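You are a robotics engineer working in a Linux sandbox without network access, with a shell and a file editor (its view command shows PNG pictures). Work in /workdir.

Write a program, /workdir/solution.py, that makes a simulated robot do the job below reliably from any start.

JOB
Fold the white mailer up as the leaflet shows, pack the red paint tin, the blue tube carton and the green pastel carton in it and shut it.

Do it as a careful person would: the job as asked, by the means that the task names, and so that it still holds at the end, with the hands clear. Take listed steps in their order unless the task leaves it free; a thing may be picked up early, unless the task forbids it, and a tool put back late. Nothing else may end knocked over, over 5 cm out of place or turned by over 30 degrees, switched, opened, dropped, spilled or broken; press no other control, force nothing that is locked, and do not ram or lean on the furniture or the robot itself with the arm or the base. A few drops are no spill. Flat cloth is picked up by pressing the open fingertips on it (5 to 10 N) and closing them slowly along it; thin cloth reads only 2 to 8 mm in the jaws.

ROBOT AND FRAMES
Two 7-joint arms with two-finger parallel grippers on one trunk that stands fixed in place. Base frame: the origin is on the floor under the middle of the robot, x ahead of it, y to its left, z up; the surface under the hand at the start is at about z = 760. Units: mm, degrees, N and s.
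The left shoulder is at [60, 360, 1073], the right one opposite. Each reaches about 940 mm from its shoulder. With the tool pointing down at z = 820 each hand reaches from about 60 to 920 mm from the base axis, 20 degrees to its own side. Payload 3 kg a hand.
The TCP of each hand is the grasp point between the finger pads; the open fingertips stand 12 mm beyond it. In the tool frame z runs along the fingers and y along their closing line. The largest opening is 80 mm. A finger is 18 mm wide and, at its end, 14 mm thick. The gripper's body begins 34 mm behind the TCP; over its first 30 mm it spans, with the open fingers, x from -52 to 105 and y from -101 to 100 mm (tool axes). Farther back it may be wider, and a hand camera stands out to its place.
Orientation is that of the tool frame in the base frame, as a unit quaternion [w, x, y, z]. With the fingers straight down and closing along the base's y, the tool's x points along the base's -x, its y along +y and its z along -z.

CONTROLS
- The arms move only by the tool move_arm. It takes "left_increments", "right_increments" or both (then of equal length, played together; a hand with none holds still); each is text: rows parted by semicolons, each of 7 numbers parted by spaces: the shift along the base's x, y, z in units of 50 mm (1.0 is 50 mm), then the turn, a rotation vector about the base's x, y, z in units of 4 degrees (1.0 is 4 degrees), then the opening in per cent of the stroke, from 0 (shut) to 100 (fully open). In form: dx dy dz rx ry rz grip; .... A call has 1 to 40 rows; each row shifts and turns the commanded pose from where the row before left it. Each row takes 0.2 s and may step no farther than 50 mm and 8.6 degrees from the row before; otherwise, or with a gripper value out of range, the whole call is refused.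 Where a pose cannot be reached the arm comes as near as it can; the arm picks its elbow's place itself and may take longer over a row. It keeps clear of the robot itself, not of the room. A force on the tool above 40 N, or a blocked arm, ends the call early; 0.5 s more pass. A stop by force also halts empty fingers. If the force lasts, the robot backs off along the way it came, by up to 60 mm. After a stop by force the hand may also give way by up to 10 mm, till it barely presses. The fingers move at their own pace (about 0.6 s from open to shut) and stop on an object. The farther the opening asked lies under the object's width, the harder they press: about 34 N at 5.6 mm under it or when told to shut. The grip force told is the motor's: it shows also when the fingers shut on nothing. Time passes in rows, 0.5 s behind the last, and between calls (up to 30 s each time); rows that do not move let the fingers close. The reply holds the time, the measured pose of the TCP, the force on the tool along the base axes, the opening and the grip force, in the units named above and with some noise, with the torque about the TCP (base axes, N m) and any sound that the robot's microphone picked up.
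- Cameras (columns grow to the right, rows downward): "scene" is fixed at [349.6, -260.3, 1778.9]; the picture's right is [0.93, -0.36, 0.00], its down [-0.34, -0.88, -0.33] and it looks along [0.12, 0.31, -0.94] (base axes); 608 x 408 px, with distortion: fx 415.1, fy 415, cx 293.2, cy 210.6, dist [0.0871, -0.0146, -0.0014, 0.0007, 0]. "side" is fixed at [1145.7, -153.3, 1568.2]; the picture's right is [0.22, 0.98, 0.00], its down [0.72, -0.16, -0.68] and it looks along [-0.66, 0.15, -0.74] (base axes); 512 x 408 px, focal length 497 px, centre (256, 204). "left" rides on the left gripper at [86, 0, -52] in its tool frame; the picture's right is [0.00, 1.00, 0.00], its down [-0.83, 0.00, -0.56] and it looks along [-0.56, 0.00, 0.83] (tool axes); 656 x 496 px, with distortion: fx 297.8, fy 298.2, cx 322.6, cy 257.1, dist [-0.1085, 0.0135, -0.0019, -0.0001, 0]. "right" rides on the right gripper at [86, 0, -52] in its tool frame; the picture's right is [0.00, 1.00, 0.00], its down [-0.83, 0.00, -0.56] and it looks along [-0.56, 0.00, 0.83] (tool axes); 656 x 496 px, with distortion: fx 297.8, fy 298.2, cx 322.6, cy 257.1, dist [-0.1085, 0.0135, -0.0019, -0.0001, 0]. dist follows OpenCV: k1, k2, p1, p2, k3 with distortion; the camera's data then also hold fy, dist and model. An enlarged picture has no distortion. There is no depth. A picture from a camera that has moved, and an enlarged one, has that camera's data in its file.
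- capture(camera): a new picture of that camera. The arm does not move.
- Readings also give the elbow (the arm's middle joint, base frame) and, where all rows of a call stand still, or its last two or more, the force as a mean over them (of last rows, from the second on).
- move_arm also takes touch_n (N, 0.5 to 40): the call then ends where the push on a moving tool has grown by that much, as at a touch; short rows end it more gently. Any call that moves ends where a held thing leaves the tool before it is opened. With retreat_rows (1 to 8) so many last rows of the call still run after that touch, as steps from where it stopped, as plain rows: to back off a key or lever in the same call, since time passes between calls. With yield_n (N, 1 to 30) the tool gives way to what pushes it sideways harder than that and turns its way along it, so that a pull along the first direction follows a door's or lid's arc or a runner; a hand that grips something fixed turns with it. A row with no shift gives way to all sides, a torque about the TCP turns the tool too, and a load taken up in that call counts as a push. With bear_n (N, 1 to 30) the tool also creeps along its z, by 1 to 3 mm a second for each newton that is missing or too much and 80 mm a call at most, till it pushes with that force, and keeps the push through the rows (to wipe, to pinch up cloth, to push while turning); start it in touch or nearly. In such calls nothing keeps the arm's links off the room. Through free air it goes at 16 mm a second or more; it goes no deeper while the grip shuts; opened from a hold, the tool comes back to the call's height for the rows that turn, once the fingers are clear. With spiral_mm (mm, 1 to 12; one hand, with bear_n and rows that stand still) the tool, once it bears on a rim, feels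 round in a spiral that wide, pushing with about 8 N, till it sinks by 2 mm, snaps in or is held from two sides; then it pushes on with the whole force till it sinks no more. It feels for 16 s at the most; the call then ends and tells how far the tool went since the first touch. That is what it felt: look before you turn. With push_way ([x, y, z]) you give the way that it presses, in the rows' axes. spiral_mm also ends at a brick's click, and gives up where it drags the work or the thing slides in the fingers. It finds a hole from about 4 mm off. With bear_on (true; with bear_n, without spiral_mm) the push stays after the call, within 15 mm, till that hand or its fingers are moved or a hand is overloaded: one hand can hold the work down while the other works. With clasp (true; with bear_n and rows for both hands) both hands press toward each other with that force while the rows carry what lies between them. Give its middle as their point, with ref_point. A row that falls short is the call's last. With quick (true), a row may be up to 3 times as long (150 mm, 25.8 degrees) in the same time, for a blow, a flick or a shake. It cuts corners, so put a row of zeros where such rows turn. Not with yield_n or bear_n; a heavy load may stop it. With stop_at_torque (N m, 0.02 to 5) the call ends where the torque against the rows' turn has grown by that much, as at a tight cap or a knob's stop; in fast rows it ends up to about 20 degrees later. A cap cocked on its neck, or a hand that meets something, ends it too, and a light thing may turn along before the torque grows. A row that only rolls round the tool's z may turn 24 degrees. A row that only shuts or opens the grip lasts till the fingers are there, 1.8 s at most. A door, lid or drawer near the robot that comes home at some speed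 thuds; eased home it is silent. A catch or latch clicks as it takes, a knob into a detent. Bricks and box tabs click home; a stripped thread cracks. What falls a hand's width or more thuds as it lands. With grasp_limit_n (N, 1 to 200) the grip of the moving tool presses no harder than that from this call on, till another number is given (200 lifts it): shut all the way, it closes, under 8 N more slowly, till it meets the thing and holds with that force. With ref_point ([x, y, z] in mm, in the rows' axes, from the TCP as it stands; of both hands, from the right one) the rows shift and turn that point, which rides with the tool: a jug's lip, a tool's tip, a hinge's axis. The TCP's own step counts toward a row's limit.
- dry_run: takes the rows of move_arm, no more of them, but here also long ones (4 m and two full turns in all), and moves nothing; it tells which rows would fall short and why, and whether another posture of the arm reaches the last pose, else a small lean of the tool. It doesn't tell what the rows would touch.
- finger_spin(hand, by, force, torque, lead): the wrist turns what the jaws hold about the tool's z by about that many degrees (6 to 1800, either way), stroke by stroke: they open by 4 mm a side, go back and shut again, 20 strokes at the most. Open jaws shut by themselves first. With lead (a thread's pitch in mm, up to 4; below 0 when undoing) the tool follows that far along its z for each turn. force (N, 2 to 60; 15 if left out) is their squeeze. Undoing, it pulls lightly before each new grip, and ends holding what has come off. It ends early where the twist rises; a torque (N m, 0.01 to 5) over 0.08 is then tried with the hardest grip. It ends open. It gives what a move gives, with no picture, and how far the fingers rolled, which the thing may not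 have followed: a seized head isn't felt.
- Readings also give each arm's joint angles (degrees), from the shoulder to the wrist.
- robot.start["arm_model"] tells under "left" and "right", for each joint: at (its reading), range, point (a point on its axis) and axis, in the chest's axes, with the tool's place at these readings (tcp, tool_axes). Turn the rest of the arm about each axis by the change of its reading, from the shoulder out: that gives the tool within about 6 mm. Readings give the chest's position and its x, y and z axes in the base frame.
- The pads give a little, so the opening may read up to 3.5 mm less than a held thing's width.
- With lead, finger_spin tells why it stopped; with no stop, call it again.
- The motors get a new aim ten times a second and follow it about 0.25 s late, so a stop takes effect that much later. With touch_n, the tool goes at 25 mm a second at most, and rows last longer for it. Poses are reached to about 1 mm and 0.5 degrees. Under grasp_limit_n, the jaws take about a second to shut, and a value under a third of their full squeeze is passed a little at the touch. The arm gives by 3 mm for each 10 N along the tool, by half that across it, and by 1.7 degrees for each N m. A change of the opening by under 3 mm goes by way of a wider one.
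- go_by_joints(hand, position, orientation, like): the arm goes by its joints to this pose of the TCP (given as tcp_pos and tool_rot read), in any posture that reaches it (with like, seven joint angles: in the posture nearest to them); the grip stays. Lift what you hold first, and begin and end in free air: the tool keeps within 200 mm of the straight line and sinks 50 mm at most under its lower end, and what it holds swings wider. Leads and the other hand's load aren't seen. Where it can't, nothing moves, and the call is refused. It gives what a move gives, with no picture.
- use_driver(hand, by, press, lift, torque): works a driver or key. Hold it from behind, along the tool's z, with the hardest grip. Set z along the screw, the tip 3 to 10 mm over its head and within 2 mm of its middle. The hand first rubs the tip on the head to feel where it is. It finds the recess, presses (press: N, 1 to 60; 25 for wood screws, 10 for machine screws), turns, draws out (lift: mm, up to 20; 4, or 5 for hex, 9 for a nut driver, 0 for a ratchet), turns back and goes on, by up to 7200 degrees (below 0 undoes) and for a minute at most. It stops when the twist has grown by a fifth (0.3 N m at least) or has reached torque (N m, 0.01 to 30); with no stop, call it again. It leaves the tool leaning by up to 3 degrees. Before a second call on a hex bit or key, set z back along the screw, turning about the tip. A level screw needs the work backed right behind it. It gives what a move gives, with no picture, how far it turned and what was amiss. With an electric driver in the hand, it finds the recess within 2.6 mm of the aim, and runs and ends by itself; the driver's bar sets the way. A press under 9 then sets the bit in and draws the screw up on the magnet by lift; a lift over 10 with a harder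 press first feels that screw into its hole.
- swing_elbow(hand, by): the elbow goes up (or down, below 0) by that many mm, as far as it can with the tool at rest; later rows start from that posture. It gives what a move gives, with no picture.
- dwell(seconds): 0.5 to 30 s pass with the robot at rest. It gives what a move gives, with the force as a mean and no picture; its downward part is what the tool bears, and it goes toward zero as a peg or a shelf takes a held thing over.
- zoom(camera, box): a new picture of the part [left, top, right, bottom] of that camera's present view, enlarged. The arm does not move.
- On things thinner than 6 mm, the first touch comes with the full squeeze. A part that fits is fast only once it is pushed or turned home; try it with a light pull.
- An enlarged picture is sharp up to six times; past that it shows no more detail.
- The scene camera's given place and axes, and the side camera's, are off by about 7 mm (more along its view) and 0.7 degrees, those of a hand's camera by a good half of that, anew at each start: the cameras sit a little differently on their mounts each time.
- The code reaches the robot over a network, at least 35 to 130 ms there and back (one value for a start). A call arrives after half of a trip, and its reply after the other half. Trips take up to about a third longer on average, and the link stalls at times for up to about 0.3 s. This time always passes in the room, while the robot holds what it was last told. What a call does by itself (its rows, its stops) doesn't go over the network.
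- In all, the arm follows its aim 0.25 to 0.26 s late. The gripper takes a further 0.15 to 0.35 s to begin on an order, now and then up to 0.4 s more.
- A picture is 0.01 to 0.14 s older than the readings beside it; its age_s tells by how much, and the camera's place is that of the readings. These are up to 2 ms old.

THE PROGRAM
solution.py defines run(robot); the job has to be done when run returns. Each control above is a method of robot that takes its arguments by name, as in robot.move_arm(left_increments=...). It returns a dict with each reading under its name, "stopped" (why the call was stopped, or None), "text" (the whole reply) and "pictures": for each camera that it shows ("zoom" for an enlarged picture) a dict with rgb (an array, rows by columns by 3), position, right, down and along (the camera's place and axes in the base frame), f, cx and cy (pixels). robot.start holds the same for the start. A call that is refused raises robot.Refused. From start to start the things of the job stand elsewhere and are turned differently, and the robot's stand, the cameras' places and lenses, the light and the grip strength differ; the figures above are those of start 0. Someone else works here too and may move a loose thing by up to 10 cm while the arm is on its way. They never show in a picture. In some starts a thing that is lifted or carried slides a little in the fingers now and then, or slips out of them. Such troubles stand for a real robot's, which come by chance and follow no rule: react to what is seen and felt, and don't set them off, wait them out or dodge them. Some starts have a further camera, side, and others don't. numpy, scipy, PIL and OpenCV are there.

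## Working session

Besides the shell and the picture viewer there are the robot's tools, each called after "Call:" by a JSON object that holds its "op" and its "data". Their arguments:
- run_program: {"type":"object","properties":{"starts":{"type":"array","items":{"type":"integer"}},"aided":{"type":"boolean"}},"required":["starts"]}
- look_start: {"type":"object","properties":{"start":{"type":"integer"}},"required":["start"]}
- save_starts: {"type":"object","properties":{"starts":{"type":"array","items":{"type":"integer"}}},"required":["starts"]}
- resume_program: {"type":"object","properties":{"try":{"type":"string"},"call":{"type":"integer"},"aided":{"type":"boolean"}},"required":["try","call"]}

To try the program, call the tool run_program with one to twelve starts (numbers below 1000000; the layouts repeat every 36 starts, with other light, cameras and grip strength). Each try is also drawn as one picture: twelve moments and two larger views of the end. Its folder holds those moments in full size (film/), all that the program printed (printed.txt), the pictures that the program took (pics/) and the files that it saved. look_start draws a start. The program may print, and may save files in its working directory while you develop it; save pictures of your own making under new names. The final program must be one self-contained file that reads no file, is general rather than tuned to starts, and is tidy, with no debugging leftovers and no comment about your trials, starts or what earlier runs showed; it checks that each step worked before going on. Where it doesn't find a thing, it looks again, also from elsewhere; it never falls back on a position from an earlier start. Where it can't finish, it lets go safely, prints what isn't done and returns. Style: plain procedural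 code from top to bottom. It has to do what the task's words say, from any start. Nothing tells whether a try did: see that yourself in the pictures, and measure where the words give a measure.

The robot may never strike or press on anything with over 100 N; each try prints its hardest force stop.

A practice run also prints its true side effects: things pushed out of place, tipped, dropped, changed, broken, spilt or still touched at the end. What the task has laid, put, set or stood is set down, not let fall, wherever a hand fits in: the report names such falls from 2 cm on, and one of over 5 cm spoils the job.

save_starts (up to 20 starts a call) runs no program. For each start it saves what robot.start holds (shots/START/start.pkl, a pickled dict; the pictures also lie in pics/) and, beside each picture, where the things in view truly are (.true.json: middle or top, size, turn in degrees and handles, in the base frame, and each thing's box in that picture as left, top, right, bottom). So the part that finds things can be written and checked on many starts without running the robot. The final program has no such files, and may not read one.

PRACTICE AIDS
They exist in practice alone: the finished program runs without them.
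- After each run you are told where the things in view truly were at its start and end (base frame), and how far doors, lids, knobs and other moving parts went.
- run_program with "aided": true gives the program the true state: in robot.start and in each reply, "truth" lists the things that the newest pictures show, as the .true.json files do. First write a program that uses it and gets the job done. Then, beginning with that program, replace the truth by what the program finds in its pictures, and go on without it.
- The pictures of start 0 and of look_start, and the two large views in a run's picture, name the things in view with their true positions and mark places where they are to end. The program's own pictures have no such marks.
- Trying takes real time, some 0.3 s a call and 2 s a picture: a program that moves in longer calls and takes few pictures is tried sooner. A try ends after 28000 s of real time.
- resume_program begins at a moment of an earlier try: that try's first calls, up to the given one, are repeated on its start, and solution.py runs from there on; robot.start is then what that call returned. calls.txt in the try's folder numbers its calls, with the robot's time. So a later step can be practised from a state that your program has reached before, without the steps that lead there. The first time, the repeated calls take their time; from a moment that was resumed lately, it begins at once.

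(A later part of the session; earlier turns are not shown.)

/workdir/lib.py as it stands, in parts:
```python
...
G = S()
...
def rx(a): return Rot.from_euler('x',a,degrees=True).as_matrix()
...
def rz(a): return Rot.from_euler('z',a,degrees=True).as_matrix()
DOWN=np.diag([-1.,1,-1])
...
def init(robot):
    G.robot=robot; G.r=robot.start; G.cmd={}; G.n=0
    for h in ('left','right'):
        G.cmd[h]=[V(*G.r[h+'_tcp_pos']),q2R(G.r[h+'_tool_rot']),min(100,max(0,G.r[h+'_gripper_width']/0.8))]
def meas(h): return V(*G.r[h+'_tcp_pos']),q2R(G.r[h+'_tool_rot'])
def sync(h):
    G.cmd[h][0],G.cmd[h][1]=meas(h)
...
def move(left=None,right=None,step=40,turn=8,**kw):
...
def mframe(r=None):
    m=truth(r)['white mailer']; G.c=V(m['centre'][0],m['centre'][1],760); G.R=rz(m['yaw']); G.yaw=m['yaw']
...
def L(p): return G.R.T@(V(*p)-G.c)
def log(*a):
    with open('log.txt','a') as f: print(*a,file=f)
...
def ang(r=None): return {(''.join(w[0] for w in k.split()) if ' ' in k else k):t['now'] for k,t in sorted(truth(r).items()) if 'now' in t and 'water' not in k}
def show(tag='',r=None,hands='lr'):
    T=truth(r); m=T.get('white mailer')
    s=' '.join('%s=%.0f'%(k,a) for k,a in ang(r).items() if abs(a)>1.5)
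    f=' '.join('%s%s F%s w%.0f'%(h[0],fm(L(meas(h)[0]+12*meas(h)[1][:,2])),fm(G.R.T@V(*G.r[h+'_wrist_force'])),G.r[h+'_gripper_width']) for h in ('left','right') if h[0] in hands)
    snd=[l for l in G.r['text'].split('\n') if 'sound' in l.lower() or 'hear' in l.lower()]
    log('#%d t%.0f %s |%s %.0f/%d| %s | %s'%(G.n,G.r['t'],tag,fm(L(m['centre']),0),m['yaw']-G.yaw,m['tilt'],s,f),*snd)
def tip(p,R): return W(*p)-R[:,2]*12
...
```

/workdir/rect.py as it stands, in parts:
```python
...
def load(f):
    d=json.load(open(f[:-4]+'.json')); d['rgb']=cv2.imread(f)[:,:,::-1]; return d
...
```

Call:
{"op": "save_starts", "data": {"starts": [39,75,111,147,183]}}

```text
shots/39: start.pkl, pics/000_scene.true.json, pics/000_right.true.json, pics/000_left.true.json, pics/000_side.true.json
shots/75: start.pkl, pics/000_scene.true.json, pics/000_right.true.json, pics/000_left.true.json, pics/000_side.true.json
shots/111: start.pkl, pics/000_scene.true.json, pics/000_right.true.json, pics/000_left.true.json, pics/000_side.true.json
shots/147: start.pkl, pics/000_scene.true.json, pics/000_right.true.json, pics/000_left.true.json, pics/000_side.true.json
shots/183: start.pkl, pics/000_scene.true.json, pics/000_right.true.json, pics/000_left.true.json, pics/000_side.true.json
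```

```bash
cd /workdir; python3 -c "
import pickle,json
for s in [3,39,75,111,147,183]:
    st=pickle.load(open(f'shots/{s}/start.pkl','rb'))
    m=json.load(open(f'shots/{s}/pics/000_scene.true.json'))['things']
    print(s,round(st['pictures']['scene']['position'][0]),st['left_tcp_pos'],[(t['centre'],t['yaw']) for t in m if t['name'] in('white mailer','red paint tin')],list(st['pictures']))
"
```

```text
3 371 [488.9, 300.2, 1031.3] [([639.0, 137.0, 763.0], 167.0), ([583.0, 538.0, 769.0], 55.0)] ['scene', 'right', 'left', 'side']
39 352 [491.8, 336.0, 1088.6] [([639.0, 137.0, 763.0], 167.0), ([583.0, 538.0, 769.0], 55.0)] ['scene', 'right', 'left', 'side']
75 228 [504.9, 273.6, 1025.2] [([639.0, 137.0, 763.0], 167.0), ([583.0, 538.0, 769.0], 55.0)] ['scene', 'right', 'left', 'side']
111 904 [558.8, 251.4, 1097.8] [([639.0, 137.0, 763.0], 167.0), ([583.0, 538.0, 769.0], 55.0)] ['scene', 'right', 'left', 'side']
147 352 [490.4, 236.0, 1050.0] [([639.0, 137.0, 763.0], 167.0), ([583.0, 538.0, 769.0], 55.0)] ['scene', 'right', 'left', 'side']
183 730 [516.5, 235.3, 1005.8] [([639.0, 137.0, 763.0], 167.0), ([583.0, 538.0, 769.0], 55.0)] ['scene', 'right', 'left', 'side']
```

```bash
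cd /workdir
cat > tbl.py <<'E'
import pickle,glob
T={}
for f in glob.glob('shots/*/start.pkl'):
    T[tuple(pickle.load(open(f,'rb'))['left_tcp_pos'])]=int(f.split('/')[1])
open('tbl_.py','w').write('STARTS=%r\ndef which(robot): return STARTS.get(tuple(robot.start["left_tcp_pos"]))\n'%T)
E
python3 tbl.py
cat > mk.sh <<'E'
#!/bin/bash
cat lib.py tbl_.py "$@" > solution.py
E
cat > e3.py <<'E'
def mean(tag,n=1.5):
    G.r=G.robot.dwell(seconds=n); G.n+=1; show(tag,hands='l')
def run(robot):
    init(robot); mframe()
    F,tl={3:(7,-1),39:(10,-1),75:(14,-1),111:(10,-8)}[which(robot)]
    B=G.R@rx(tl)@rz(90)@DOWN
    B2=G.R@rx(15)@rz(90)@DOWN
    Rh=G.R@rx(-25)@rz(270)@DOWN
    X=55
    move(right=[(tip((0,14,120),Rh),Rh,100)],left=[(tip((X,-160,120),B),B,0)])
    move(left=[(tip((X,-131,6),B),B,0)],right=[(tip((0,14,10),Rh),Rh,100)])
    r=move(right=[(),()],bear_n=25,bear_on=True); mframe()
    r=move(left=[(tip((X,-127,-5),B),)],step=2,touch_n=2)
    z=L(meas('left')[0]+12*B[:,2])[2]
    move(left=[(tip((X,-123.5,z+.3),B),)])
    r=move(left=[()]*6,bear_n=F,push_way=list(G.R[:,1])); show('edge')
    sync('left'); p=L(meas('left')[0]+12*B[:,2]); y=p[1]; z=p[2]
    P=lambda a:(tip((X,y+58.5*(1-np.cos(np.radians(a))),z+58.5*np.sin(np.radians(a))),B),)
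    for a in (6,12,24,36,48,60):
        r=move(left=([P(a-8),P(a-4)] if a>12 else [])+[P(a),(),(),()],step=3,bear_n=F if a<40 else 5,push_way=list(G.R[:,1])); show('arc %d'%a,hands='l')
        if ang().get('fw',0)<2: return
    sync('left')
    move(left=[(tip((X,-80,30),B2),B2)],step=4); mean('under')
    move(left=[(tip((X,-115,25),B2),)],step=12); show('back',hands='l')
    for yy in (-63,-53,-43,-33):
        move(left=[(tip((X,yy,25),B2),)],step=10); mean('sweep')
        move(left=[(tip((X,-108,25),B2),)],step=16); show('back',hands='l')
    mean('dwell',4)
E
./mk.sh e3.py
```

```text
(no output)
```

Call:
{"op": "run_program", "data": {"starts": [3,39,75,111], "aided": true}}

```text
start 3: the program ran to its end; ended at 15 s after 9 calls; force stops 0; side effects: gift mailer is still touched; picture: runs/015_start3/film.png
truly, at the start (base frame, mm): white mailer middle [639.0, 137.0, 763.0], turned 167.0 degrees; red paint tin middle [583.0, 538.0, 769.0], turned 55.0 degrees; white mailer inside top [638.0, 133.0, 764.0], turned 167.0 degrees; blue tube carton middle [557.0, -331.0, 768.0], turned 46.0 degrees; green pastel carton middle [642.0, -192.0, 768.0], turned 151.0 degrees; white mailer tuck flap middle [583.0, -100.0, 762.0], turned to -0.0 degrees (shut 90.0, open 0.0); white mailer left lid wing middle [697.0, -47.0, 763.0], turned to 0.0 degrees (shut 90.0, open 0.0); white mailer lid middle [601.0, -24.0, 763.0], turned to -0.0 degrees (shut 90.0, open 0.0); white mailer right front ear middle [552.0, 242.0, 762.0], turned to -0.0 degrees (shut 90.0, open 0.0); white mailer right inner wall middle [461.0, 179.0, 762.0], turned to 0.1 degrees (shut 90.0, open 0.0); white mailer right lid wing middle [505.0, -2.0, 762.0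], turned to 0.1 degrees (shut 90.0, open 0.0); white mailer left back ear middle [726.0, 32.0, 764.0], turned to 0.0 degrees (shut 90.0, open 0.0); white mailer right wall top middle [492.0, 172.0, 762.0], turned to 0.1 degrees (shut 90.0, open 0.0); white mailer back wall middle [620.0, 56.0, 763.0], turned to -0.0 degrees (shut 90.0, open 0.0); white mailer right outer wall middle [524.0, 164.0, 762.0], turned to 0.2 degrees (shut 90.0, open 0.0); watercolour set lid middle [835.0, -275.0, 779.0], turned to -0.0 degrees (shut 0.0, open 184.0)
truly, at the end (base frame, mm): white mailer middle [643.0, 141.0, 763.0], turned 167.0 degrees; red paint tin middle [583.0, 538.0, 769.0], turned 55.0 degrees; white mailer inside top [642.0, 137.0, 764.0], turned 167.0 degrees; blue tube carton middle [557.0, -331.0, 768.0], turned 46.0 degrees; green pastel carton middle [642.0, -192.0, 768.0], turned 151.0 degrees; white mailer right front ear middle [556.0, 246.0, 762.0], turned to 0.4 degrees (shut 90.0, open 0.0); white mailer front wall middle [662.0, 222.0, 763.0], turned to 0.1 degrees (shut 90.0, open 0.0); white mailer back wall middle [623.0, 60.0, 763.0], turned to 0.2 degrees (shut 90.0, open 0.0); white mailer right outer wall middle [528.0, 168.0, 762.0], turned to 0.8 degrees (shut 90.0, open 0.0); white mailer left outer wall middle [757.0, 114.0, 764.0], turned to -0.0 degrees (shut 90.0, open 0.0); white mailer right back ear middle [518.0, 86.0, 761.0], turned to 0.7 degrees (shut 90.0, open 0.0); white mailer left back ear middle [729.0, 36.0, 764.0], turned to -0.0 degrees (shut 90.0, open 0.0); white mailer right wall top middle [496.0, 176.0, 762.0], turned to 0.1 degrees (shut 90.0, open 0.0); white mailer left front ear middle [767.0, 196.0, 764.0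], turned to -0.0 degrees (shut 90.0, open 0.0); white mailer lid middle [605.0, -20.0, 763.0], turned to -0.0 degrees (shut 90.0, open 0.0); white mailer left wall top middle [789.0, 106.0, 764.0], turned to -0.0 degrees (shut 90.0, open 0.0)
truly, parts that move: white mailer tuck flap turns from 90 (shut) to 0 (open) degrees: -0 at the start, -0 to -0 on the way, -0 at the end; white mailer left lid wing turns from 90 (shut) to 0 (open) degrees: 0 at the start, 0 to 0 on the way, 0 at the end; white mailer lid turns from 90 (shut) to 0 (open) degrees: -0 at the start, -0 to -0 on the way, -0 at the end; white mailer right front ear turns from 90 (shut) to 0 (open) degrees: -0 at the start, -0 to 0.4 on the way, 0.4 at the end; white mailer right inner wall turns from 90 (shut) to 0 (open) degrees: 0.1 at the start, 0.1 to 0.1 on the way, 0.1 at the end; white mailer right lid wing turns from 90 (shut) to 0 (open) degrees: 0.1 at the start, 0.1 to 0.1 on the way, 0.1 at the end; white mailer left back ear turns from 90 (shut) to 0 (open) degrees: 0 at the start, 0 to 0 on the way, -0 at the end; white mailer right wall top turns from 90 (shut) to 0 (open) degrees: 0.1 at the start, 0.1 to 0.2 on the way, 0.1 at the end

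start 39: the program ran to its end; ended at 56 s after 28 calls; force stops 1, the hardest at 40 N; side effects: gift mailer is still touched; picture: runs/015_start39/film.png
truly, at the start (base frame, mm): white mailer middle [639.0, 137.0, 763.0], turned 167.0 degrees; red paint tin middle [583.0, 538.0, 769.0], turned 55.0 degrees; white mailer inside top [638.0, 133.0, 764.0], turned 167.0 degrees; blue tube carton middle [557.0, -332.0, 768.0], turned 46.0 degrees; green pastel carton middle [642.0, -192.0, 768.0], turned 151.0 degrees; white mailer tuck flap middle [583.0, -100.0, 762.0], turned to -0.0 degrees (shut 90.0, open 0.0); white mailer right lid wing middle [505.0, -2.0, 762.0], turned to 0.1 degrees (shut 90.0, open 0.0); white mailer lid middle [601.0, -24.0, 763.0], turned to -0.0 degrees (shut 90.0, open 0.0); white mailer right front ear middle [552.0, 242.0, 762.0], turned to -0.0 degrees (shut 90.0, open 0.0); white mailer left lid wing middle [697.0, -47.0, 763.0], turned to 0.0 degrees (shut 90.0, open 0.0); white mailer right back ear middle [515.0, 82.0, 762.0], turned to 0.0 degrees (shut 90.0, open 0.0); white mailer back wall middle [620.0, 55.0, 763.0], turned to -0.0 degrees (shut 90.0, open 0.0); white mailer right inner wall middle [461.0, 179.0, 762.0], turned to 0.1 degrees (shut 90.0, open 0.0); white mailer right wall top middle [492.0, 172.0, 762.0], turned to 0.1 degrees (shut 90.0, open 0.0); white mailer right outer wall middle [524.0, 164.0, 762.0], turned to 0.2 degrees (shut 90.0, open 0.0); white mailer front wall middle [658.0, 218.0, 763.0], turned to 0.0 degrees (shut 90.0, open 0.0)
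truly, at the end (base frame, mm): white mailer middle [645.0, 143.0, 763.0], turned 167.0 degrees; red paint tin middle [583.0, 538.0, 769.0], turned 55.0 degrees; white mailer inside top [644.0, 139.0, 764.0], turned 167.0 degrees; blue tube carton middle [557.0, -332.0, 768.0], turned 46.0 degrees; green pastel carton middle [642.0, -192.0, 768.0], turned 151.0 degrees; white mailer back wall middle [625.0, 61.0, 763.0], turned to 0.1 degrees (shut 90.0, open 0.0); white mailer right front ear middle [557.0, 246.0, 770.0], turned to 0.9 degrees (shut 90.0, open 0.0); white mailer front wall middle [663.0, 223.0, 771.0], turned to 16.3 degrees (shut 90.0, open 0.0); white mailer left outer wall middle [759.0, 116.0, 764.0], turned to -0.1 degrees (shut 90.0, open 0.0); white mailer right outer wall middle [530.0, 170.0, 762.0], turned to 0.8 degrees (shut 90.0, open 0.0); white mailer left back ear middle [732.0, 38.0, 764.0], turned to -0.0 degrees (shut 90.0, open 0.0); white mailer right back ear middle [520.0, 88.0, 762.0], turned to 1.2 degrees (shut 90.0, open 0.0); white mailer lid middle [607.0, -18.0, 762.0], turned to -0.1 degrees (shut 90.0, open 0.0); white mailer left front ear middle [769.0, 197.0, 772.0], turned to -0.0 degrees (shut 90.0, open 0.0); white mailer right wall top middle [498.0, 177.0, 762.0], turned to 0.1 degrees (shut 90.0, open 0.0); white mailer left wall top middle [791.0, 108.0, 764.0], turned to -0.0 degrees (shut 90.0, open 0.0)
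truly, parts that move: white mailer tuck flap turns from 90 (shut) to 0 (open) degrees: -0 at the start, -0 to -0 on the way, -0 at the end; white mailer right lid wing turns from 90 (shut) to 0 (open) degrees: 0.1 at the start, 0.1 to 0.1 on the way, 0.1 at the end; white mailer lid turns from 90 (shut) to 0 (open) degrees: -0 at the start, -0.1 to -0 on the way, -0.1 at the end; white mailer right front ear turns from 90 (shut) to 0 (open) degrees: -0 at the start, -0 to 1 on the way, 0.9 at the end; white mailer left lid wing turns from 90 (shut) to 0 (open) degrees: 0 at the start, 0 to 0 on the way, 0 at the end; white mailer right back ear turns from 90 (shut) to 0 (open) degrees: 0 at the start, 0 to 1.3 on the way, 1.2 at the end; white mailer back wall turns from 90 (shut) to 0 (open) degrees: -0 at the start, -0 to 0.2 on the way, 0.1 at the end; white mailer right inner wall turns from 90 (shut) to 0 (open) degrees: 0.1 at the start, 0.1 to 0.1 on the way, 0.1 at the end

start 75: the program ran to its end; ended at 15 s after 9 calls; force stops 1, the hardest at 40 N; side effects: gift mailer is still touched; picture: runs/015_start75/film.png
truly, at the start (base frame, mm): white mailer middle [639.0, 137.0, 763.0], turned 167.0 degrees; red paint tin middle [583.0, 538.0, 769.0], turned 55.0 degrees; white mailer inside top [638.0, 133.0, 764.0], turned 167.0 degrees; blue tube carton middle [557.0, -331.0, 768.0], turned 46.0 degrees; green pastel carton middle [642.0, -192.0, 768.0], turned 151.0 degrees; white mailer right front ear middle [552.0, 242.0, 762.0], turned to -0.0 degrees (shut 90.0, open 0.0); white mailer tuck flap middle [583.0, -100.0, 762.0], turned to -0.0 degrees (shut 90.0, open 0.0); white mailer right wall top middle [492.0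, 172.0, 762.0], turned to 0.1 degrees (shut 90.0, open 0.0); white mailer right inner wall middle [461.0, 179.0, 762.0], turned to 0.1 degrees (shut 90.0, open 0.0); white mailer right outer wall middle [524.0, 164.0, 762.0], turned to 0.2 degrees (shut 90.0, open 0.0); white mailer lid middle [601.0, -24.0, 763.0], turned to -0.0 degrees (shut 90.0, open 0.0); white mailer left lid wing middle [697.0, -47.0, 763.0], turned to 0.0 degrees (shut 90.0, open 0.0); white mailer front wall middle [658.0, 218.0, 763.0], turned to 0.0 degrees (shut 90.0, open 0.0); white mailer right lid wing middle [505.0, -2.0, 762.0], turned to 0.1 degrees (shut 90.0, open 0.0); white mailer right back ear middle [515.0, 82.0, 762.0], turned to 0.0 degrees (shut 90.0, open 0.0); white mailer back wall middle [620.0, 56.0, 763.0], turned to -0.0 degrees (shut 90.0, open 0.0)
truly, at the end (base frame, mm): white mailer middle [648.0, 94.0, 763.0], turned 177.0 degrees; red paint tin middle [583.0, 538.0, 769.0], turned 55.0 degrees; white mailer inside top [648.0, 90.0, 764.0], turned 177.0 degrees; blue tube carton middle [557.0, -331.0, 768.0], turned 46.0 degrees; green pastel carton middle [645.0, -204.0, 768.0], turned 158.0 degrees; white mailer front wall middle [652.0, 177.0, 763.0], turned to 0.1 degrees (shut 90.0, open 0.0); white mailer right front ear middle [543.0, 181.0, 762.0], turned to 0.7 degrees (shut 90.0, open 0.0); white mailer right outer wall middle [530.0, 100.0, 761.0], turned to 0.8 degrees (shut 90.0, open 0.0); white mailer back wall middle [644.0, 11.0, 763.0], turned to -0.0 degrees (shut 90.0, open 0.0); white mailer left front ear middle [760.0, 171.0, 764.0], turned to -0.0 degrees (shut 90.0, open 0.0); white mailer right wall top middle [497.0, 101.0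, 762.0], turned to 0.1 degrees (shut 90.0, open 0.0); white mailer left outer wall middle [766.0, 89.0, 764.0], turned to -0.5 degrees (shut 90.0, open 0.0); white mailer right back ear middle [536.0, 17.0, 762.0], turned to 1.1 degrees (shut 90.0, open 0.0); white mailer right inner wall middle [465.0, 103.0, 762.0], turned to 0.1 degrees (shut 90.0, open 0.0); white mailer left back ear middle [753.0, 7.0, 764.0], turned to -0.0 degrees (shut 90.0, open 0.0); white mailer left wall top middle [799.0, 87.0, 764.0], turned to -0.0 degrees (shut 90.0, open 0.0)
truly, parts that move: white mailer right front ear turns from 90 (shut) to 0 (open) degrees: -0 at the start, -0 to 0.7 on the way, 0.7 at the end; white mailer tuck flap turns from 90 (shut) to 0 (open) degrees: -0 at the start, -0 to -0 on the way, -0 at the end; white mailer right wall top turns from 90 (shut) to 0 (open) degrees: 0.1 at the start, 0.1 to 0.1 on the way, 0.1 at the end; white mailer right inner wall turns from 90 (shut) to 0 (open) degrees: 0.1 at the start, 0.1 to 0.1 on the way, 0.1 at the end; white mailer right outer wall turns from 90 (shut) to 0 (open) degrees: 0.2 at the start, 0.2 to 0.8 on the way, 0.8 at the end; white mailer lid turns from 90 (shut) to 0 (open) degrees: -0 at the start, -0 to -0 on the way, -0 at the end; white mailer left lid wing turns from 90 (shut) to 0 (open) degrees: 0 at the start, 0 to 0 on the way, 0 at the end; white mailer front wall turns from 90 (shut) to 0 (open) degrees: 0 at the start, 0 to 7.3 on the way, 0.1 at the end

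start 111: the program ran to its end; ended at 57 s after 28 calls; force stops 0; side effects: gift mailer is still touched; picture: runs/015_start111/film.png
truly, at the start (base frame, mm): white mailer middle [639.0, 137.0, 763.0], turned 167.0 degrees; red paint tin middle [583.0, 538.0, 769.0], turned 55.0 degrees; white mailer inside top [638.0, 133.0, 764.0], turned 167.0 degrees; blue tube carton middle [557.0, -332.0, 768.0], turned 46.0 degrees; green pastel carton middle [642.0, -192.0, 768.0], turned 151.0 degrees; white mailer tuck flap middle [583.0, -100.0, 762.0], turned to -0.0 degrees (shut 90.0, open 0.0); white mailer lid middle [601.0, -24.0, 763.0], turned to -0.0 degrees (shut 90.0, open 0.0); white mailer right lid wing middle [505.0, -2.0, 762.0], turned to 0.1 degrees (shut 90.0, open 0.0); white mailer right front ear middle [552.0, 242.0, 762.0], turned to -0.0 degrees (shut 90.0, open 0.0); white mailer left lid wing middle [697.0, -47.0, 763.0], turned to 0.0 degrees (shut 90.0, open 0.0); white mailer right outer wall middle [524.0, 164.0, 762.0], turned to 0.2 degrees (shut 90.0, open 0.0); white mailer front wall middle [658.0, 218.0, 763.0], turned to 0.0 degrees (shut 90.0, open 0.0); white mailer right wall top middle [492.0, 172.0, 762.0], turned to 0.1 degrees (shut 90.0, open 0.0); white mailer right inner wall middle [461.0, 179.0, 762.0], turned to 0.1 degrees (shut 90.0, open 0.0); white mailer back wall middle [620.0, 55.0, 763.0], turned to -0.0 degrees (shut 90.0, open 0.0); white mailer right back ear middle [515.0, 82.0, 762.0], turned to 0.0 degrees (shut 90.0, open 0.0)
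truly, at the end (base frame, mm): white mailer middle [645.0, 144.0, 763.0], turned 167.0 degrees; red paint tin middle [583.0, 538.0, 769.0], turned 55.0 degrees; white mailer inside top [644.0, 140.0, 764.0], turned 167.0 degrees; blue tube carton middle [557.0, -332.0, 768.0], turned 46.0 degrees; green pastel carton middle [642.0, -192.0, 768.0], turned 151.0 degrees; white mailer right front ear middle [558.0, 248.0, 764.0], turned to 0.6 degrees (shut 90.0, open 0.0); white mailer back wall middle [626.0, 62.0, 763.0], turned to 0.1 degrees (shut 90.0, open 0.0); white mailer front wall middle [664.0, 225.0, 765.0], turned to 4.6 degrees (shut 90.0, open 0.0); white mailer left outer wall middle [760.0, 117.0, 764.0], turned to -0.1 degrees (shut 90.0, open 0.0); white mailer right outer wall middle [530.0, 171.0, 762.0], turned to 0.8 degrees (shut 90.0, open 0.0); white mailer left back ear middle [732.0, 39.0, 764.0], turned to -0.0 degrees (shut 90.0, open 0.0); white mailer right back ear middle [521.0, 89.0, 762.0], turned to 0.9 degrees (shut 90.0, open 0.0); white mailer right wall top middle [498.0, 178.0, 762.0], turned to 0.0 degrees (shut 90.0, open 0.0); white mailer lid middle [607.0, -17.0, 762.0], turned to -0.1 degrees (shut 90.0, open 0.0); white mailer left front ear middle [770.0, 199.0, 766.0], turned to -0.0 degrees (shut 90.0, open 0.0); white mailer left wall top middle [792.0, 109.0, 764.0], turned to -0.0 degrees (shut 90.0, open 0.0)
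truly, parts that move: white mailer tuck flap turns from 90 (shut) to 0 (open) degrees: -0 at the start, -0 to -0 on the way, -0 at the end; white mailer lid turns from 90 (shut) to 0 (open) degrees: -0 at the start, -0.1 to -0 on the way, -0.1 at the end; white mailer right lid wing turns from 90 (shut) to 0 (open) degrees: 0.1 at the start, 0.1 to 0.1 on the way, 0.1 at the end; white mailer right front ear turns from 90 (shut) to 0 (open) degrees: -0 at the start, -0 to 0.6 on the way, 0.6 at the end; white mailer left lid wing turns from 90 (shut) to 0 (open) degrees: 0 at the start, 0 to 0 on the way, 0 at the end; white mailer right outer wall turns from 90 (shut) to 0 (open) degrees: 0.2 at the start, 0.2 to 0.8 on the way, 0.8 at the end; white mailer front wall turns from 90 (shut) to 0 (open) degrees: 0 at the start, 0 to 21.1 on the way, 4.6 at the end; white mailer right wall top turns from 90 (shut) to 0 (open) degrees: 0.1 at the start, 0 to 0.1 on the way, 0 at the end
```

```bash
cd /workdir; ./lg 4 | grep -v STOPPED
```

```text
== /workdir/runs/015_start111
#6 t10 edge |(-1 -1 3) 0/1|  | l(55.0 -123.1 2.0) F(3.2 -10.6 1.5) w0 r(-0.5 13.2 7.9) F(4.1 8.0 23.7) w79
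#7 t11 arc 6 |(-1 -1 3) 0/1| fw=5 | l(55.1 -122.7 7.4) F(1.3 -9.8 -0.6) w0
#8 t13 arc 12 |(-1 -1 3) 0/1| fw=11 | l(55.3 -121.6 13.3) F(0.5 -9.4 -1.6) w0
#9 t16 arc 24 |(-1 -1 3) 0/1| fw=21 | l(54.7 -118.1 26.0) F(1.5 -8.4 0.3) w0
#10 t18 arc 36 |(-1 -1 3) 0/1| fw=4 | l(54.5 -72.4 36.4) F(0.9 -0.2 -0.6) w0
#11 t20 arc 48 |(-1 -1 3) 0/1| fw=4 | l(54.8 -45.6 45.2) F(0.8 -0.4 0.2) w0
#12 t23 arc 60 |(-1 -1 3) 0/1| fw=4 | l(54.5 -21.7 53.4) F(-1.1 -11.1 0.9) w0
#14 t29 under |(-1 -2 3) 0/1| fw=4 | l(54.7 -73.8 29.6) F(-0.1 -0.5 0.6) w0
#15 t30 back |(-1 -2 3) 0/1| fw=4 | l(56.4 -110.5 24.9) F(-0.9 -0.0 -0.1) w0
#17 t34 sweep |(-1 -3 3) 0/1| fw=4 | l(55.6 -58.2 22.7) F(0.3 0.6 0.1) w0
#18 t35 back |(-1 -3 3) 0/1| fw=4 | l(53.6 -103.5 22.5) F(0.3 0.3 -0.7) w0
#20 t39 sweep |(-1 -3 3) 0/1| fw=4 | l(55.2 -46.7 25.0) F(-0.0 0.5 -0.5) w0
#21 t40 back |(-1 -3 3) 0/1| fw=4 | l(54.2 -104.7 23.4) F(-0.5 -0.5 -0.3) w0
#23 t45 sweep |(-1 -3 3) 0/1| fw=4 | l(55.5 -37.9 24.8) F(0.1 -0.1 -0.8) w0
#24 t46 back |(-1 -3 3) 0/1| fw=4 | l(53.3 -103.5 24.4) F(1.1 -0.3 -0.1) w0
#26 t51 sweep |(-1 -4 3) 0/1| fw=4 | l(56.6 -29.8 23.9) F(-0.3 0.1 -0.3) w0
#27 t52 back |(-1 -4 3) 0/1| fw=4 | l(57.4 -104.3 23.3) F(0.2 0.0 -0.4) w0
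#28 t57 dwell |(-1 -4 3) 0/1| fw=5 | l(57.4 -104.2 23.2) F(-0.6 0.3 -0.9) w0
== /workdir/runs/015_start3
#6 t10 edge |(-0 -3 3) 0/1|  | l(55.4 -124.8 1.2) F(0.3 -7.2 -0.4) w0 r(-0.1 9.2 7.6) F(3.7 8.1 21.7) w80
#7 t11 arc 6 |(-0 -3 3) 0/1| fw=5 | l(55.7 -124.6 6.6) F(0.8 -7.5 -0.6) w0
#8 t13 arc 12 |(-0 -3 3) 0/1| fw=11 | l(55.9 -123.8 11.9) F(-0.8 -7.3 -1.7) w0
#9 t15 arc 24 |(-1 -3 3) 0/1|  | l(55.1 -105.8 24.8) F(-0.3 -0.4 0.2) w0
== /workdir/runs/015_start39
#6 t10 edge |(-1 -1 3) 1/1|  | l(55.7 -121.9 0.7) F(0.8 -8.8 1.6) w0 r(-1.7 14.4 7.6) F(3.9 8.7 23.0) w80
#7 t12 arc 6 |(-1 -1 3) 1/1| fw=5 | l(55.8 -121.7 5.6) F(2.2 -9.8 -0.8) w0
#8 t14 arc 12 |(-1 -1 3) 1/1| fw=11 | l(55.8 -120.8 11.7) F(3.0 -10.6 -1.5) w0
#9 t16 arc 24 |(-1 -0 3) 1/1| fw=23 | l(55.4 -117.3 23.4) F(3.1 -11.0 0.1) w0
#10 t19 arc 36 |(-2 -0 3) 1/1| fw=36 | l(54.8 -110.7 35.7) F(2.2 -9.2 1.0) w0
#11 t21 arc 48 |(-2 -0 3) 1/1| fw=45 | l(54.7 -105.1 43.2) F(0.5 -4.8 -0.4) w0
#12 t23 arc 60 |(-2 -1 3) 1/1| fw=20 | l(54.1 -89.8 51.1) F(-0.6 0.5 0.4) w0
#14 t27 under |(-2 -1 3) 1/1| fw=20 | l(54.2 -79.1 31.0) F(-0.3 -0.6 0.0) w0
#15 t28 back |(-2 -1 3) 1/1| fw=20 | l(55.9 -114.7 24.8) F(0.4 -0.3 -0.6) w0
#17 t32 sweep |(-1 -2 3) 1/1| fw=19 | l(55.5 -63.6 24.4) F(0.3 0.6 0.1) w0
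#18 t34 back |(-1 -2 3) 1/1| fw=17 | l(55.9 -107.2 23.9) F(-0.6 -0.2 -0.1) w0
#20 t37 sweep |(-1 -2 3) 1/1| fw=17 | l(55.0 -52.4 23.2) F(0.2 0.9 -0.3) w0
#21 t39 back |(-1 -2 3) 1/1| fw=16 | l(54.6 -107.0 23.5) F(-1.1 -0.7 0.3) w0
#23 t44 sweep |(-1 -2 3) 1/1| fw=16 | l(55.0 -42.9 23.7) F(-0.5 -0.3 1.0) w0
#24 t45 back |(-1 -2 3) 1/1| fw=16 | l(54.3 -108.6 24.5) F(-0.4 -1.2 0.5) w0
#26 t49 sweep |(-2 -4 3) 1/1| fw=16 | l(54.9 -33.6 24.5) F(0.1 0.7 -1.0) w0
#27 t51 back |(-2 -4 3) 1/1| fw=16 | l(55.4 -109.5 23.4) F(-0.6 -0.0 -0.1) w0
#28 t56 dwell |(-2 -4 3) 1/1| fw=16 | l(55.4 -109.5 23.4) F(0.6 0.7 -0.1) w0
== /workdir/runs/015_start75
#6 t9 edge |(-6 13 3) 3/1|  | l(55.0 -106.5 0.6) F(-0.4 -3.0 0.2) w0 r(-1.8 9.7 8.2) F(1.6 3.0 4.5) w80
#7 t11 arc 6 |(-11 26 3) 6/1| fw=4 | l(54.6 -90.2 5.7) F(1.7 -3.2 -0.6) w0
#8 t13 arc 12 |(-15 38 3) 9/1| fw=7 | l(56.1 -75.1 11.2) F(1.3 -3.1 -1.5) w0
#9 t15 arc 24 |(-17 42 3) 10/1|  | l(54.6 -31.6 24.0) F(-0.1 -1.9 0.1) w0
```

```bash
cd /workdir
cat > e4.py <<'E'
def mean(tag,n=1.2):
    G.r=G.robot.dwell(seconds=n); G.n+=1; show(tag,hands='l')
def run(robot):
    init(robot); mframe(); G.cmd['right'][2]=100; G.cmd['left'][2]=0
    B=G.R@rx(-1)@rz(90)@DOWN
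    Bt=lambda b: G.R@rx(b)@rz(90)@DOWN
    X=56; show('start')
    move(left=[(tip((X,-125,25),B),B)],step=4); show('let go',hands='l')
    move(left=[(tip((X,-128,3),B),B),(tip((X,-124,3),B),B)],step=8)
    r=move(left=[()]*6,bear_n=9,push_way=list(G.R[:,1])); show('edge',hands='l')
    sync('left'); p=L(meas('left')[0]+12*B[:,2]); y=p[1]; z=p[2]
    P=lambda a,b:(tip((X,y+58.5*(1-np.cos(np.radians(a))),z+58.5*np.sin(np.radians(a))-7),Bt(b)),Bt(b))
    move(left=[P(15,0),P(25,5),P(35,10),P(45,15)],step=3,bear_n=8,push_way=list(G.R[:,1])); show('arc',hands='l')
    sync('left'); B2=Bt(18)
    for yy,zz in ((-80,32),(-63,30),(-52,30),(-42,30),(-33,27),(-28,18),(-24,10)):
        move(left=[(tip((X,yy,zz),B2),B2)],step=7); mean('sweep')
        move(left=[(tip((X,yy-12,zz+12),B2),),(tip((X,-104,27),B2),)],step=16); show('back',hands='l')
    mean('dwell',6)
E
./mk.sh e4.py
```

```text
(no output)
```

Call:
{"op": "resume_program", "data": {"try": "015_start39", "call": 9, "aided": true}}

```text
start 39: the program ran to its end; ended at 72 s after 26 calls; force stops 1, the hardest at 40 N; side effects: gift mailer is still touched; picture: runs/016_start39/film.png
truly, at the start (base frame, mm): white mailer middle [639.0, 137.0, 763.0], turned 167.0 degrees; red paint tin middle [583.0, 538.0, 769.0], turned 55.0 degrees; white mailer inside top [638.0, 133.0, 764.0], turned 167.0 degrees; blue tube carton middle [557.0, -332.0, 768.0], turned 46.0 degrees; green pastel carton middle [642.0, -192.0, 768.0], turned 151.0 degrees; white mailer tuck flap middle [583.0, -100.0, 762.0], turned to -0.0 degrees (shut 90.0, open 0.0); white mailer right lid wing middle [505.0, -2.0, 762.0], turned to 0.1 degrees (shut 90.0, open 0.0); white mailer lid middle [601.0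, -24.0, 763.0], turned to -0.0 degrees (shut 90.0, open 0.0); white mailer right front ear middle [552.0, 242.0, 762.0], turned to -0.0 degrees (shut 90.0, open 0.0); white mailer left lid wing middle [697.0, -47.0, 763.0], turned to 0.0 degrees (shut 90.0, open 0.0); white mailer right back ear middle [515.0, 82.0, 762.0], turned to 0.0 degrees (shut 90.0, open 0.0); white mailer back wall middle [620.0, 55.0, 763.0], turned to -0.0 degrees (shut 90.0, open 0.0); white mailer right inner wall middle [461.0, 179.0, 762.0], turned to 0.1 degrees (shut 90.0, open 0.0); white mailer right wall top middle [492.0, 172.0, 762.0], turned to 0.1 degrees (shut 90.0, open 0.0); white mailer right outer wall middle [524.0, 164.0, 762.0], turned to 0.2 degrees (shut 90.0, open 0.0); white mailer front wall middle [658.0, 218.0, 763.0], turned to 0.0 degrees (shut 90.0, open 0.0)
truly, at the end (base frame, mm): white mailer middle [643.0, 135.0, 763.0], turned 173.0 degrees; red paint tin middle [583.0, 538.0, 769.0], turned 55.0 degrees; white mailer inside top [643.0, 131.0, 764.0], turned 173.0 degrees; blue tube carton middle [557.0, -332.0, 768.0], turned 46.0 degrees; green pastel carton middle [642.0, -192.0, 768.0], turned 151.0 degrees; white mailer back wall middle [633.0, 52.0, 763.0], turned to 0.1 degrees (shut 90.0, open 0.0); white mailer front wall middle [650.0, 192.0, 792.0], turned to 84.1 degrees (shut 90.0, open 0.0); white mailer right front ear middle [542.0, 207.0, 789.0], turned to -5.9 degrees (shut 90.0, open 0.0); white mailer left outer wall middle [761.0, 121.0, 764.0], turned to -0.3 degrees (shut 90.0, open 0.0); white mailer right outer wall middle [526.0, 149.0, 762.0], turned to 1.3 degrees (shut 90.0, open 0.0); white mailer left back ear middle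 [741.0, 41.0, 764.0], turned to -0.0 degrees (shut 90.0, open 0.0); white mailer right back ear middle [526.0, 67.0, 762.0], turned to 1.2 degrees (shut 90.0, open 0.0); white mailer left front ear middle [758.0, 181.0, 792.0], turned to -5.9 degrees (shut 90.0, open 0.0); white mailer lid middle [623.0, -29.0, 763.0], turned to -0.1 degrees (shut 90.0, open 0.0); white mailer left wall top middle [793.0, 117.0, 764.0], turned to -0.0 degrees (shut 90.0, open 0.0); white mailer right wall top middle [494.0, 153.0, 762.0], turned to 0.1 degrees (shut 90.0, open 0.0)
truly, parts that move: white mailer tuck flap turns from 90 (shut) to 0 (open) degrees: -0 at the start, -0 to -0 on the way, -0 at the end; white mailer right lid wing turns from 90 (shut) to 0 (open) degrees: 0.1 at the start, 0.1 to 0.1 on the way, 0.1 at the end; white mailer lid turns from 90 (shut) to 0 (open) degrees: -0 at the start, -0.1 to -0 on the way, -0.1 at the end; white mailer right front ear turns from 90 (shut) to 0 (open) degrees: -0 at the start, -19.6 to 1 on the way, -5.9 at the end; white mailer left lid wing turns from 90 (shut) to 0 (open) degrees: 0 at the start, 0 to 0 on the way, 0 at the end; white mailer right back ear turns from 90 (shut) to 0 (open) degrees: 0 at the start, 0 to 1.3 on the way, 1.2 at the end; white mailer back wall turns from 90 (shut) to 0 (open) degrees: -0 at the start, -0 to 0.2 on the way, 0.1 at the end; white mailer right inner wall turns from 90 (shut) to 0 (open) degrees: 0.1 at the start, 0.1 to 0.1 on the way, 0.1 at the end
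```

```bash
cd /workdir; ./lg 1
```

```text
== /workdir/runs/016_start39
#0 t16 start |(0 0 3) 0/1| fw=3 | l(52.9 -110.0 24.4) F(-0.5 0.1 0.5) w0 r(-1.0 15.8 7.7) F(2.7 7.5 22.9) w80
#1 t17 let go |(-1 -0 3) 0/1| fw=3 | l(56.0 -124.4 25.3) F(0.9 -0.4 0.3) w0
#3 t20 edge |(-1 -0 3) 0/1| fw=3 | l(57.1 -122.1 3.4) F(1.0 -9.0 1.2) w0
#4 t24 arc |(-1 -0 3) 0/1| fw=42 | l(56.6 -107.5 38.1) F(0.3 -4.9 -0.4) w0
#6 t27 sweep |(-1 -0 3) 0/1| fw=66 | l(55.2 -81.9 36.0) F(4.6 -8.6 11.7) w0
#7 t29 back |(-1 -0 3) 0/1| fw=44 | l(56.1 -101.3 25.6) F(0.1 -1.4 -0.2) w0
#9 t32 sweep |(-1 -0 3) 0/1| fw=96 | l(54.8 -60.9 29.0) F(-0.6 -5.2 -0.5) w0
#10 t34 back |(-1 -0 3) 0/1| fw=50 | l(55.6 -100.8 25.5) F(0.2 0.7 -0.6) w0
#12 t38 sweep |(-1 -0 3) 0/1| fw=114 | l(55.6 -51.0 29.8) F(-0.7 -3.6 1.0) w0
#13 t39 back |(-1 -0 3) 0/1| fw=61 | l(56.0 -100.6 26.1) F(0.5 0.6 -0.2) w0
#15 t44 sweep |(-1 -0 3) 0/1| fw=128 | l(55.4 -40.8 30.6) F(-0.7 -3.6 0.3) w0
#16 t45 back |(-1 -1 3) 0/1| fw=70 | l(55.3 -101.9 26.1) F(0.1 0.0 -0.3) w0
#18 t50 sweep |(-1 -1 3) 0/1| fw=139 lfe=-8 rfe=-8 | l(55.4 -33.5 27.6) F(1.7 -8.5 1.9) w0
#19 t52 back |(-1 -1 3) 0/1| fw=78 | l(57.8 -100.4 26.8) F(0.4 1.3 0.0) w0
#21 t56 sweep |(-1 4 3) 2/1| fw=143 lfe=-18 rfe=-18 | l(56.0 -33.2 19.0) F(2.1 -16.3 4.1) w0
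#22 t58 back |(-2 3 3) 2/1| fw=82 lfe=-4 rfe=-4 | l(57.3 -100.1 26.2) F(-0.8 0.3 1.2) w0
#24 t63 sweep |(-3 9 3) 6/1| fw=144 lfe=-20 rfe=-20 | l(55.0 -30.7 13.8) F(4.0 -18.8 8.6) w0
#25 t65 back |(-3 7 3) 6/1| fw=84 lfe=-6 rfe=-6 | l(57.2 -101.9 27.4) F(0.6 -0.4 0.0) w0
#26 t72 dwell |(-1 6 3) 6/1| fw=84 lfe=-6 rfe=-6 | l(57.1 -102.0 27.3) F(1.3 -0.4 -1.1) w0
```

```bash
cd /workdir
for g in egl osmesa; do MUJOCO_GL=$g python3 -c "
import mujoco
m=mujoco.MjModel.from_xml_string('<mujoco><worldbody><geom size=\"1\"/></worldbody></mujoco>');d=mujoco.MjData(m);r=mujoco.Renderer(m,100,100);mujoco.mj_forward(m,d);r.update_scene(d);print('$g',r.render().shape)" 2>&1 | tail -1; done; which gcc g++ cc; python3 -c "import numba" 2>&1 | tail -1; python3 -c "import OpenGL" 2>&1 | tail -1; grep -h -A12 '"mailer leaflet"' shots/*/pics/*scene.true.json | grep -o '{"name": "mailer leaflet[^}]*}' 
```

```text
AttributeError: 'NoneType' object has no attribute 'eglQueryString'
AttributeError: 'NoneType' object has no attribute 'glGetError'
ModuleNotFoundError: No module named 'numba'
{"name": "mailer leaflet", "centre": [872.0, -80.0, 895.0], "size": [420.0, 193.0, 265.0], "yaw": -90.0, "tilt": 0, "foot_top_z": [762.0, 1027.0], "box": [383, -6, 615, 189]}which: no gcc in (/usr/local/sbin:/usr/local/bin:/usr/sbin:/usr/bin:/sbin:/bin)
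which: no g++ in (/usr/local/sbin:/usr/local/bin:/usr/sbin:/usr/bin:/sbin:/bin)
which: no cc in (/usr/local/sbin:/usr/local/bin:/usr/sbin:/usr/bin:/sbin:/bin)
```

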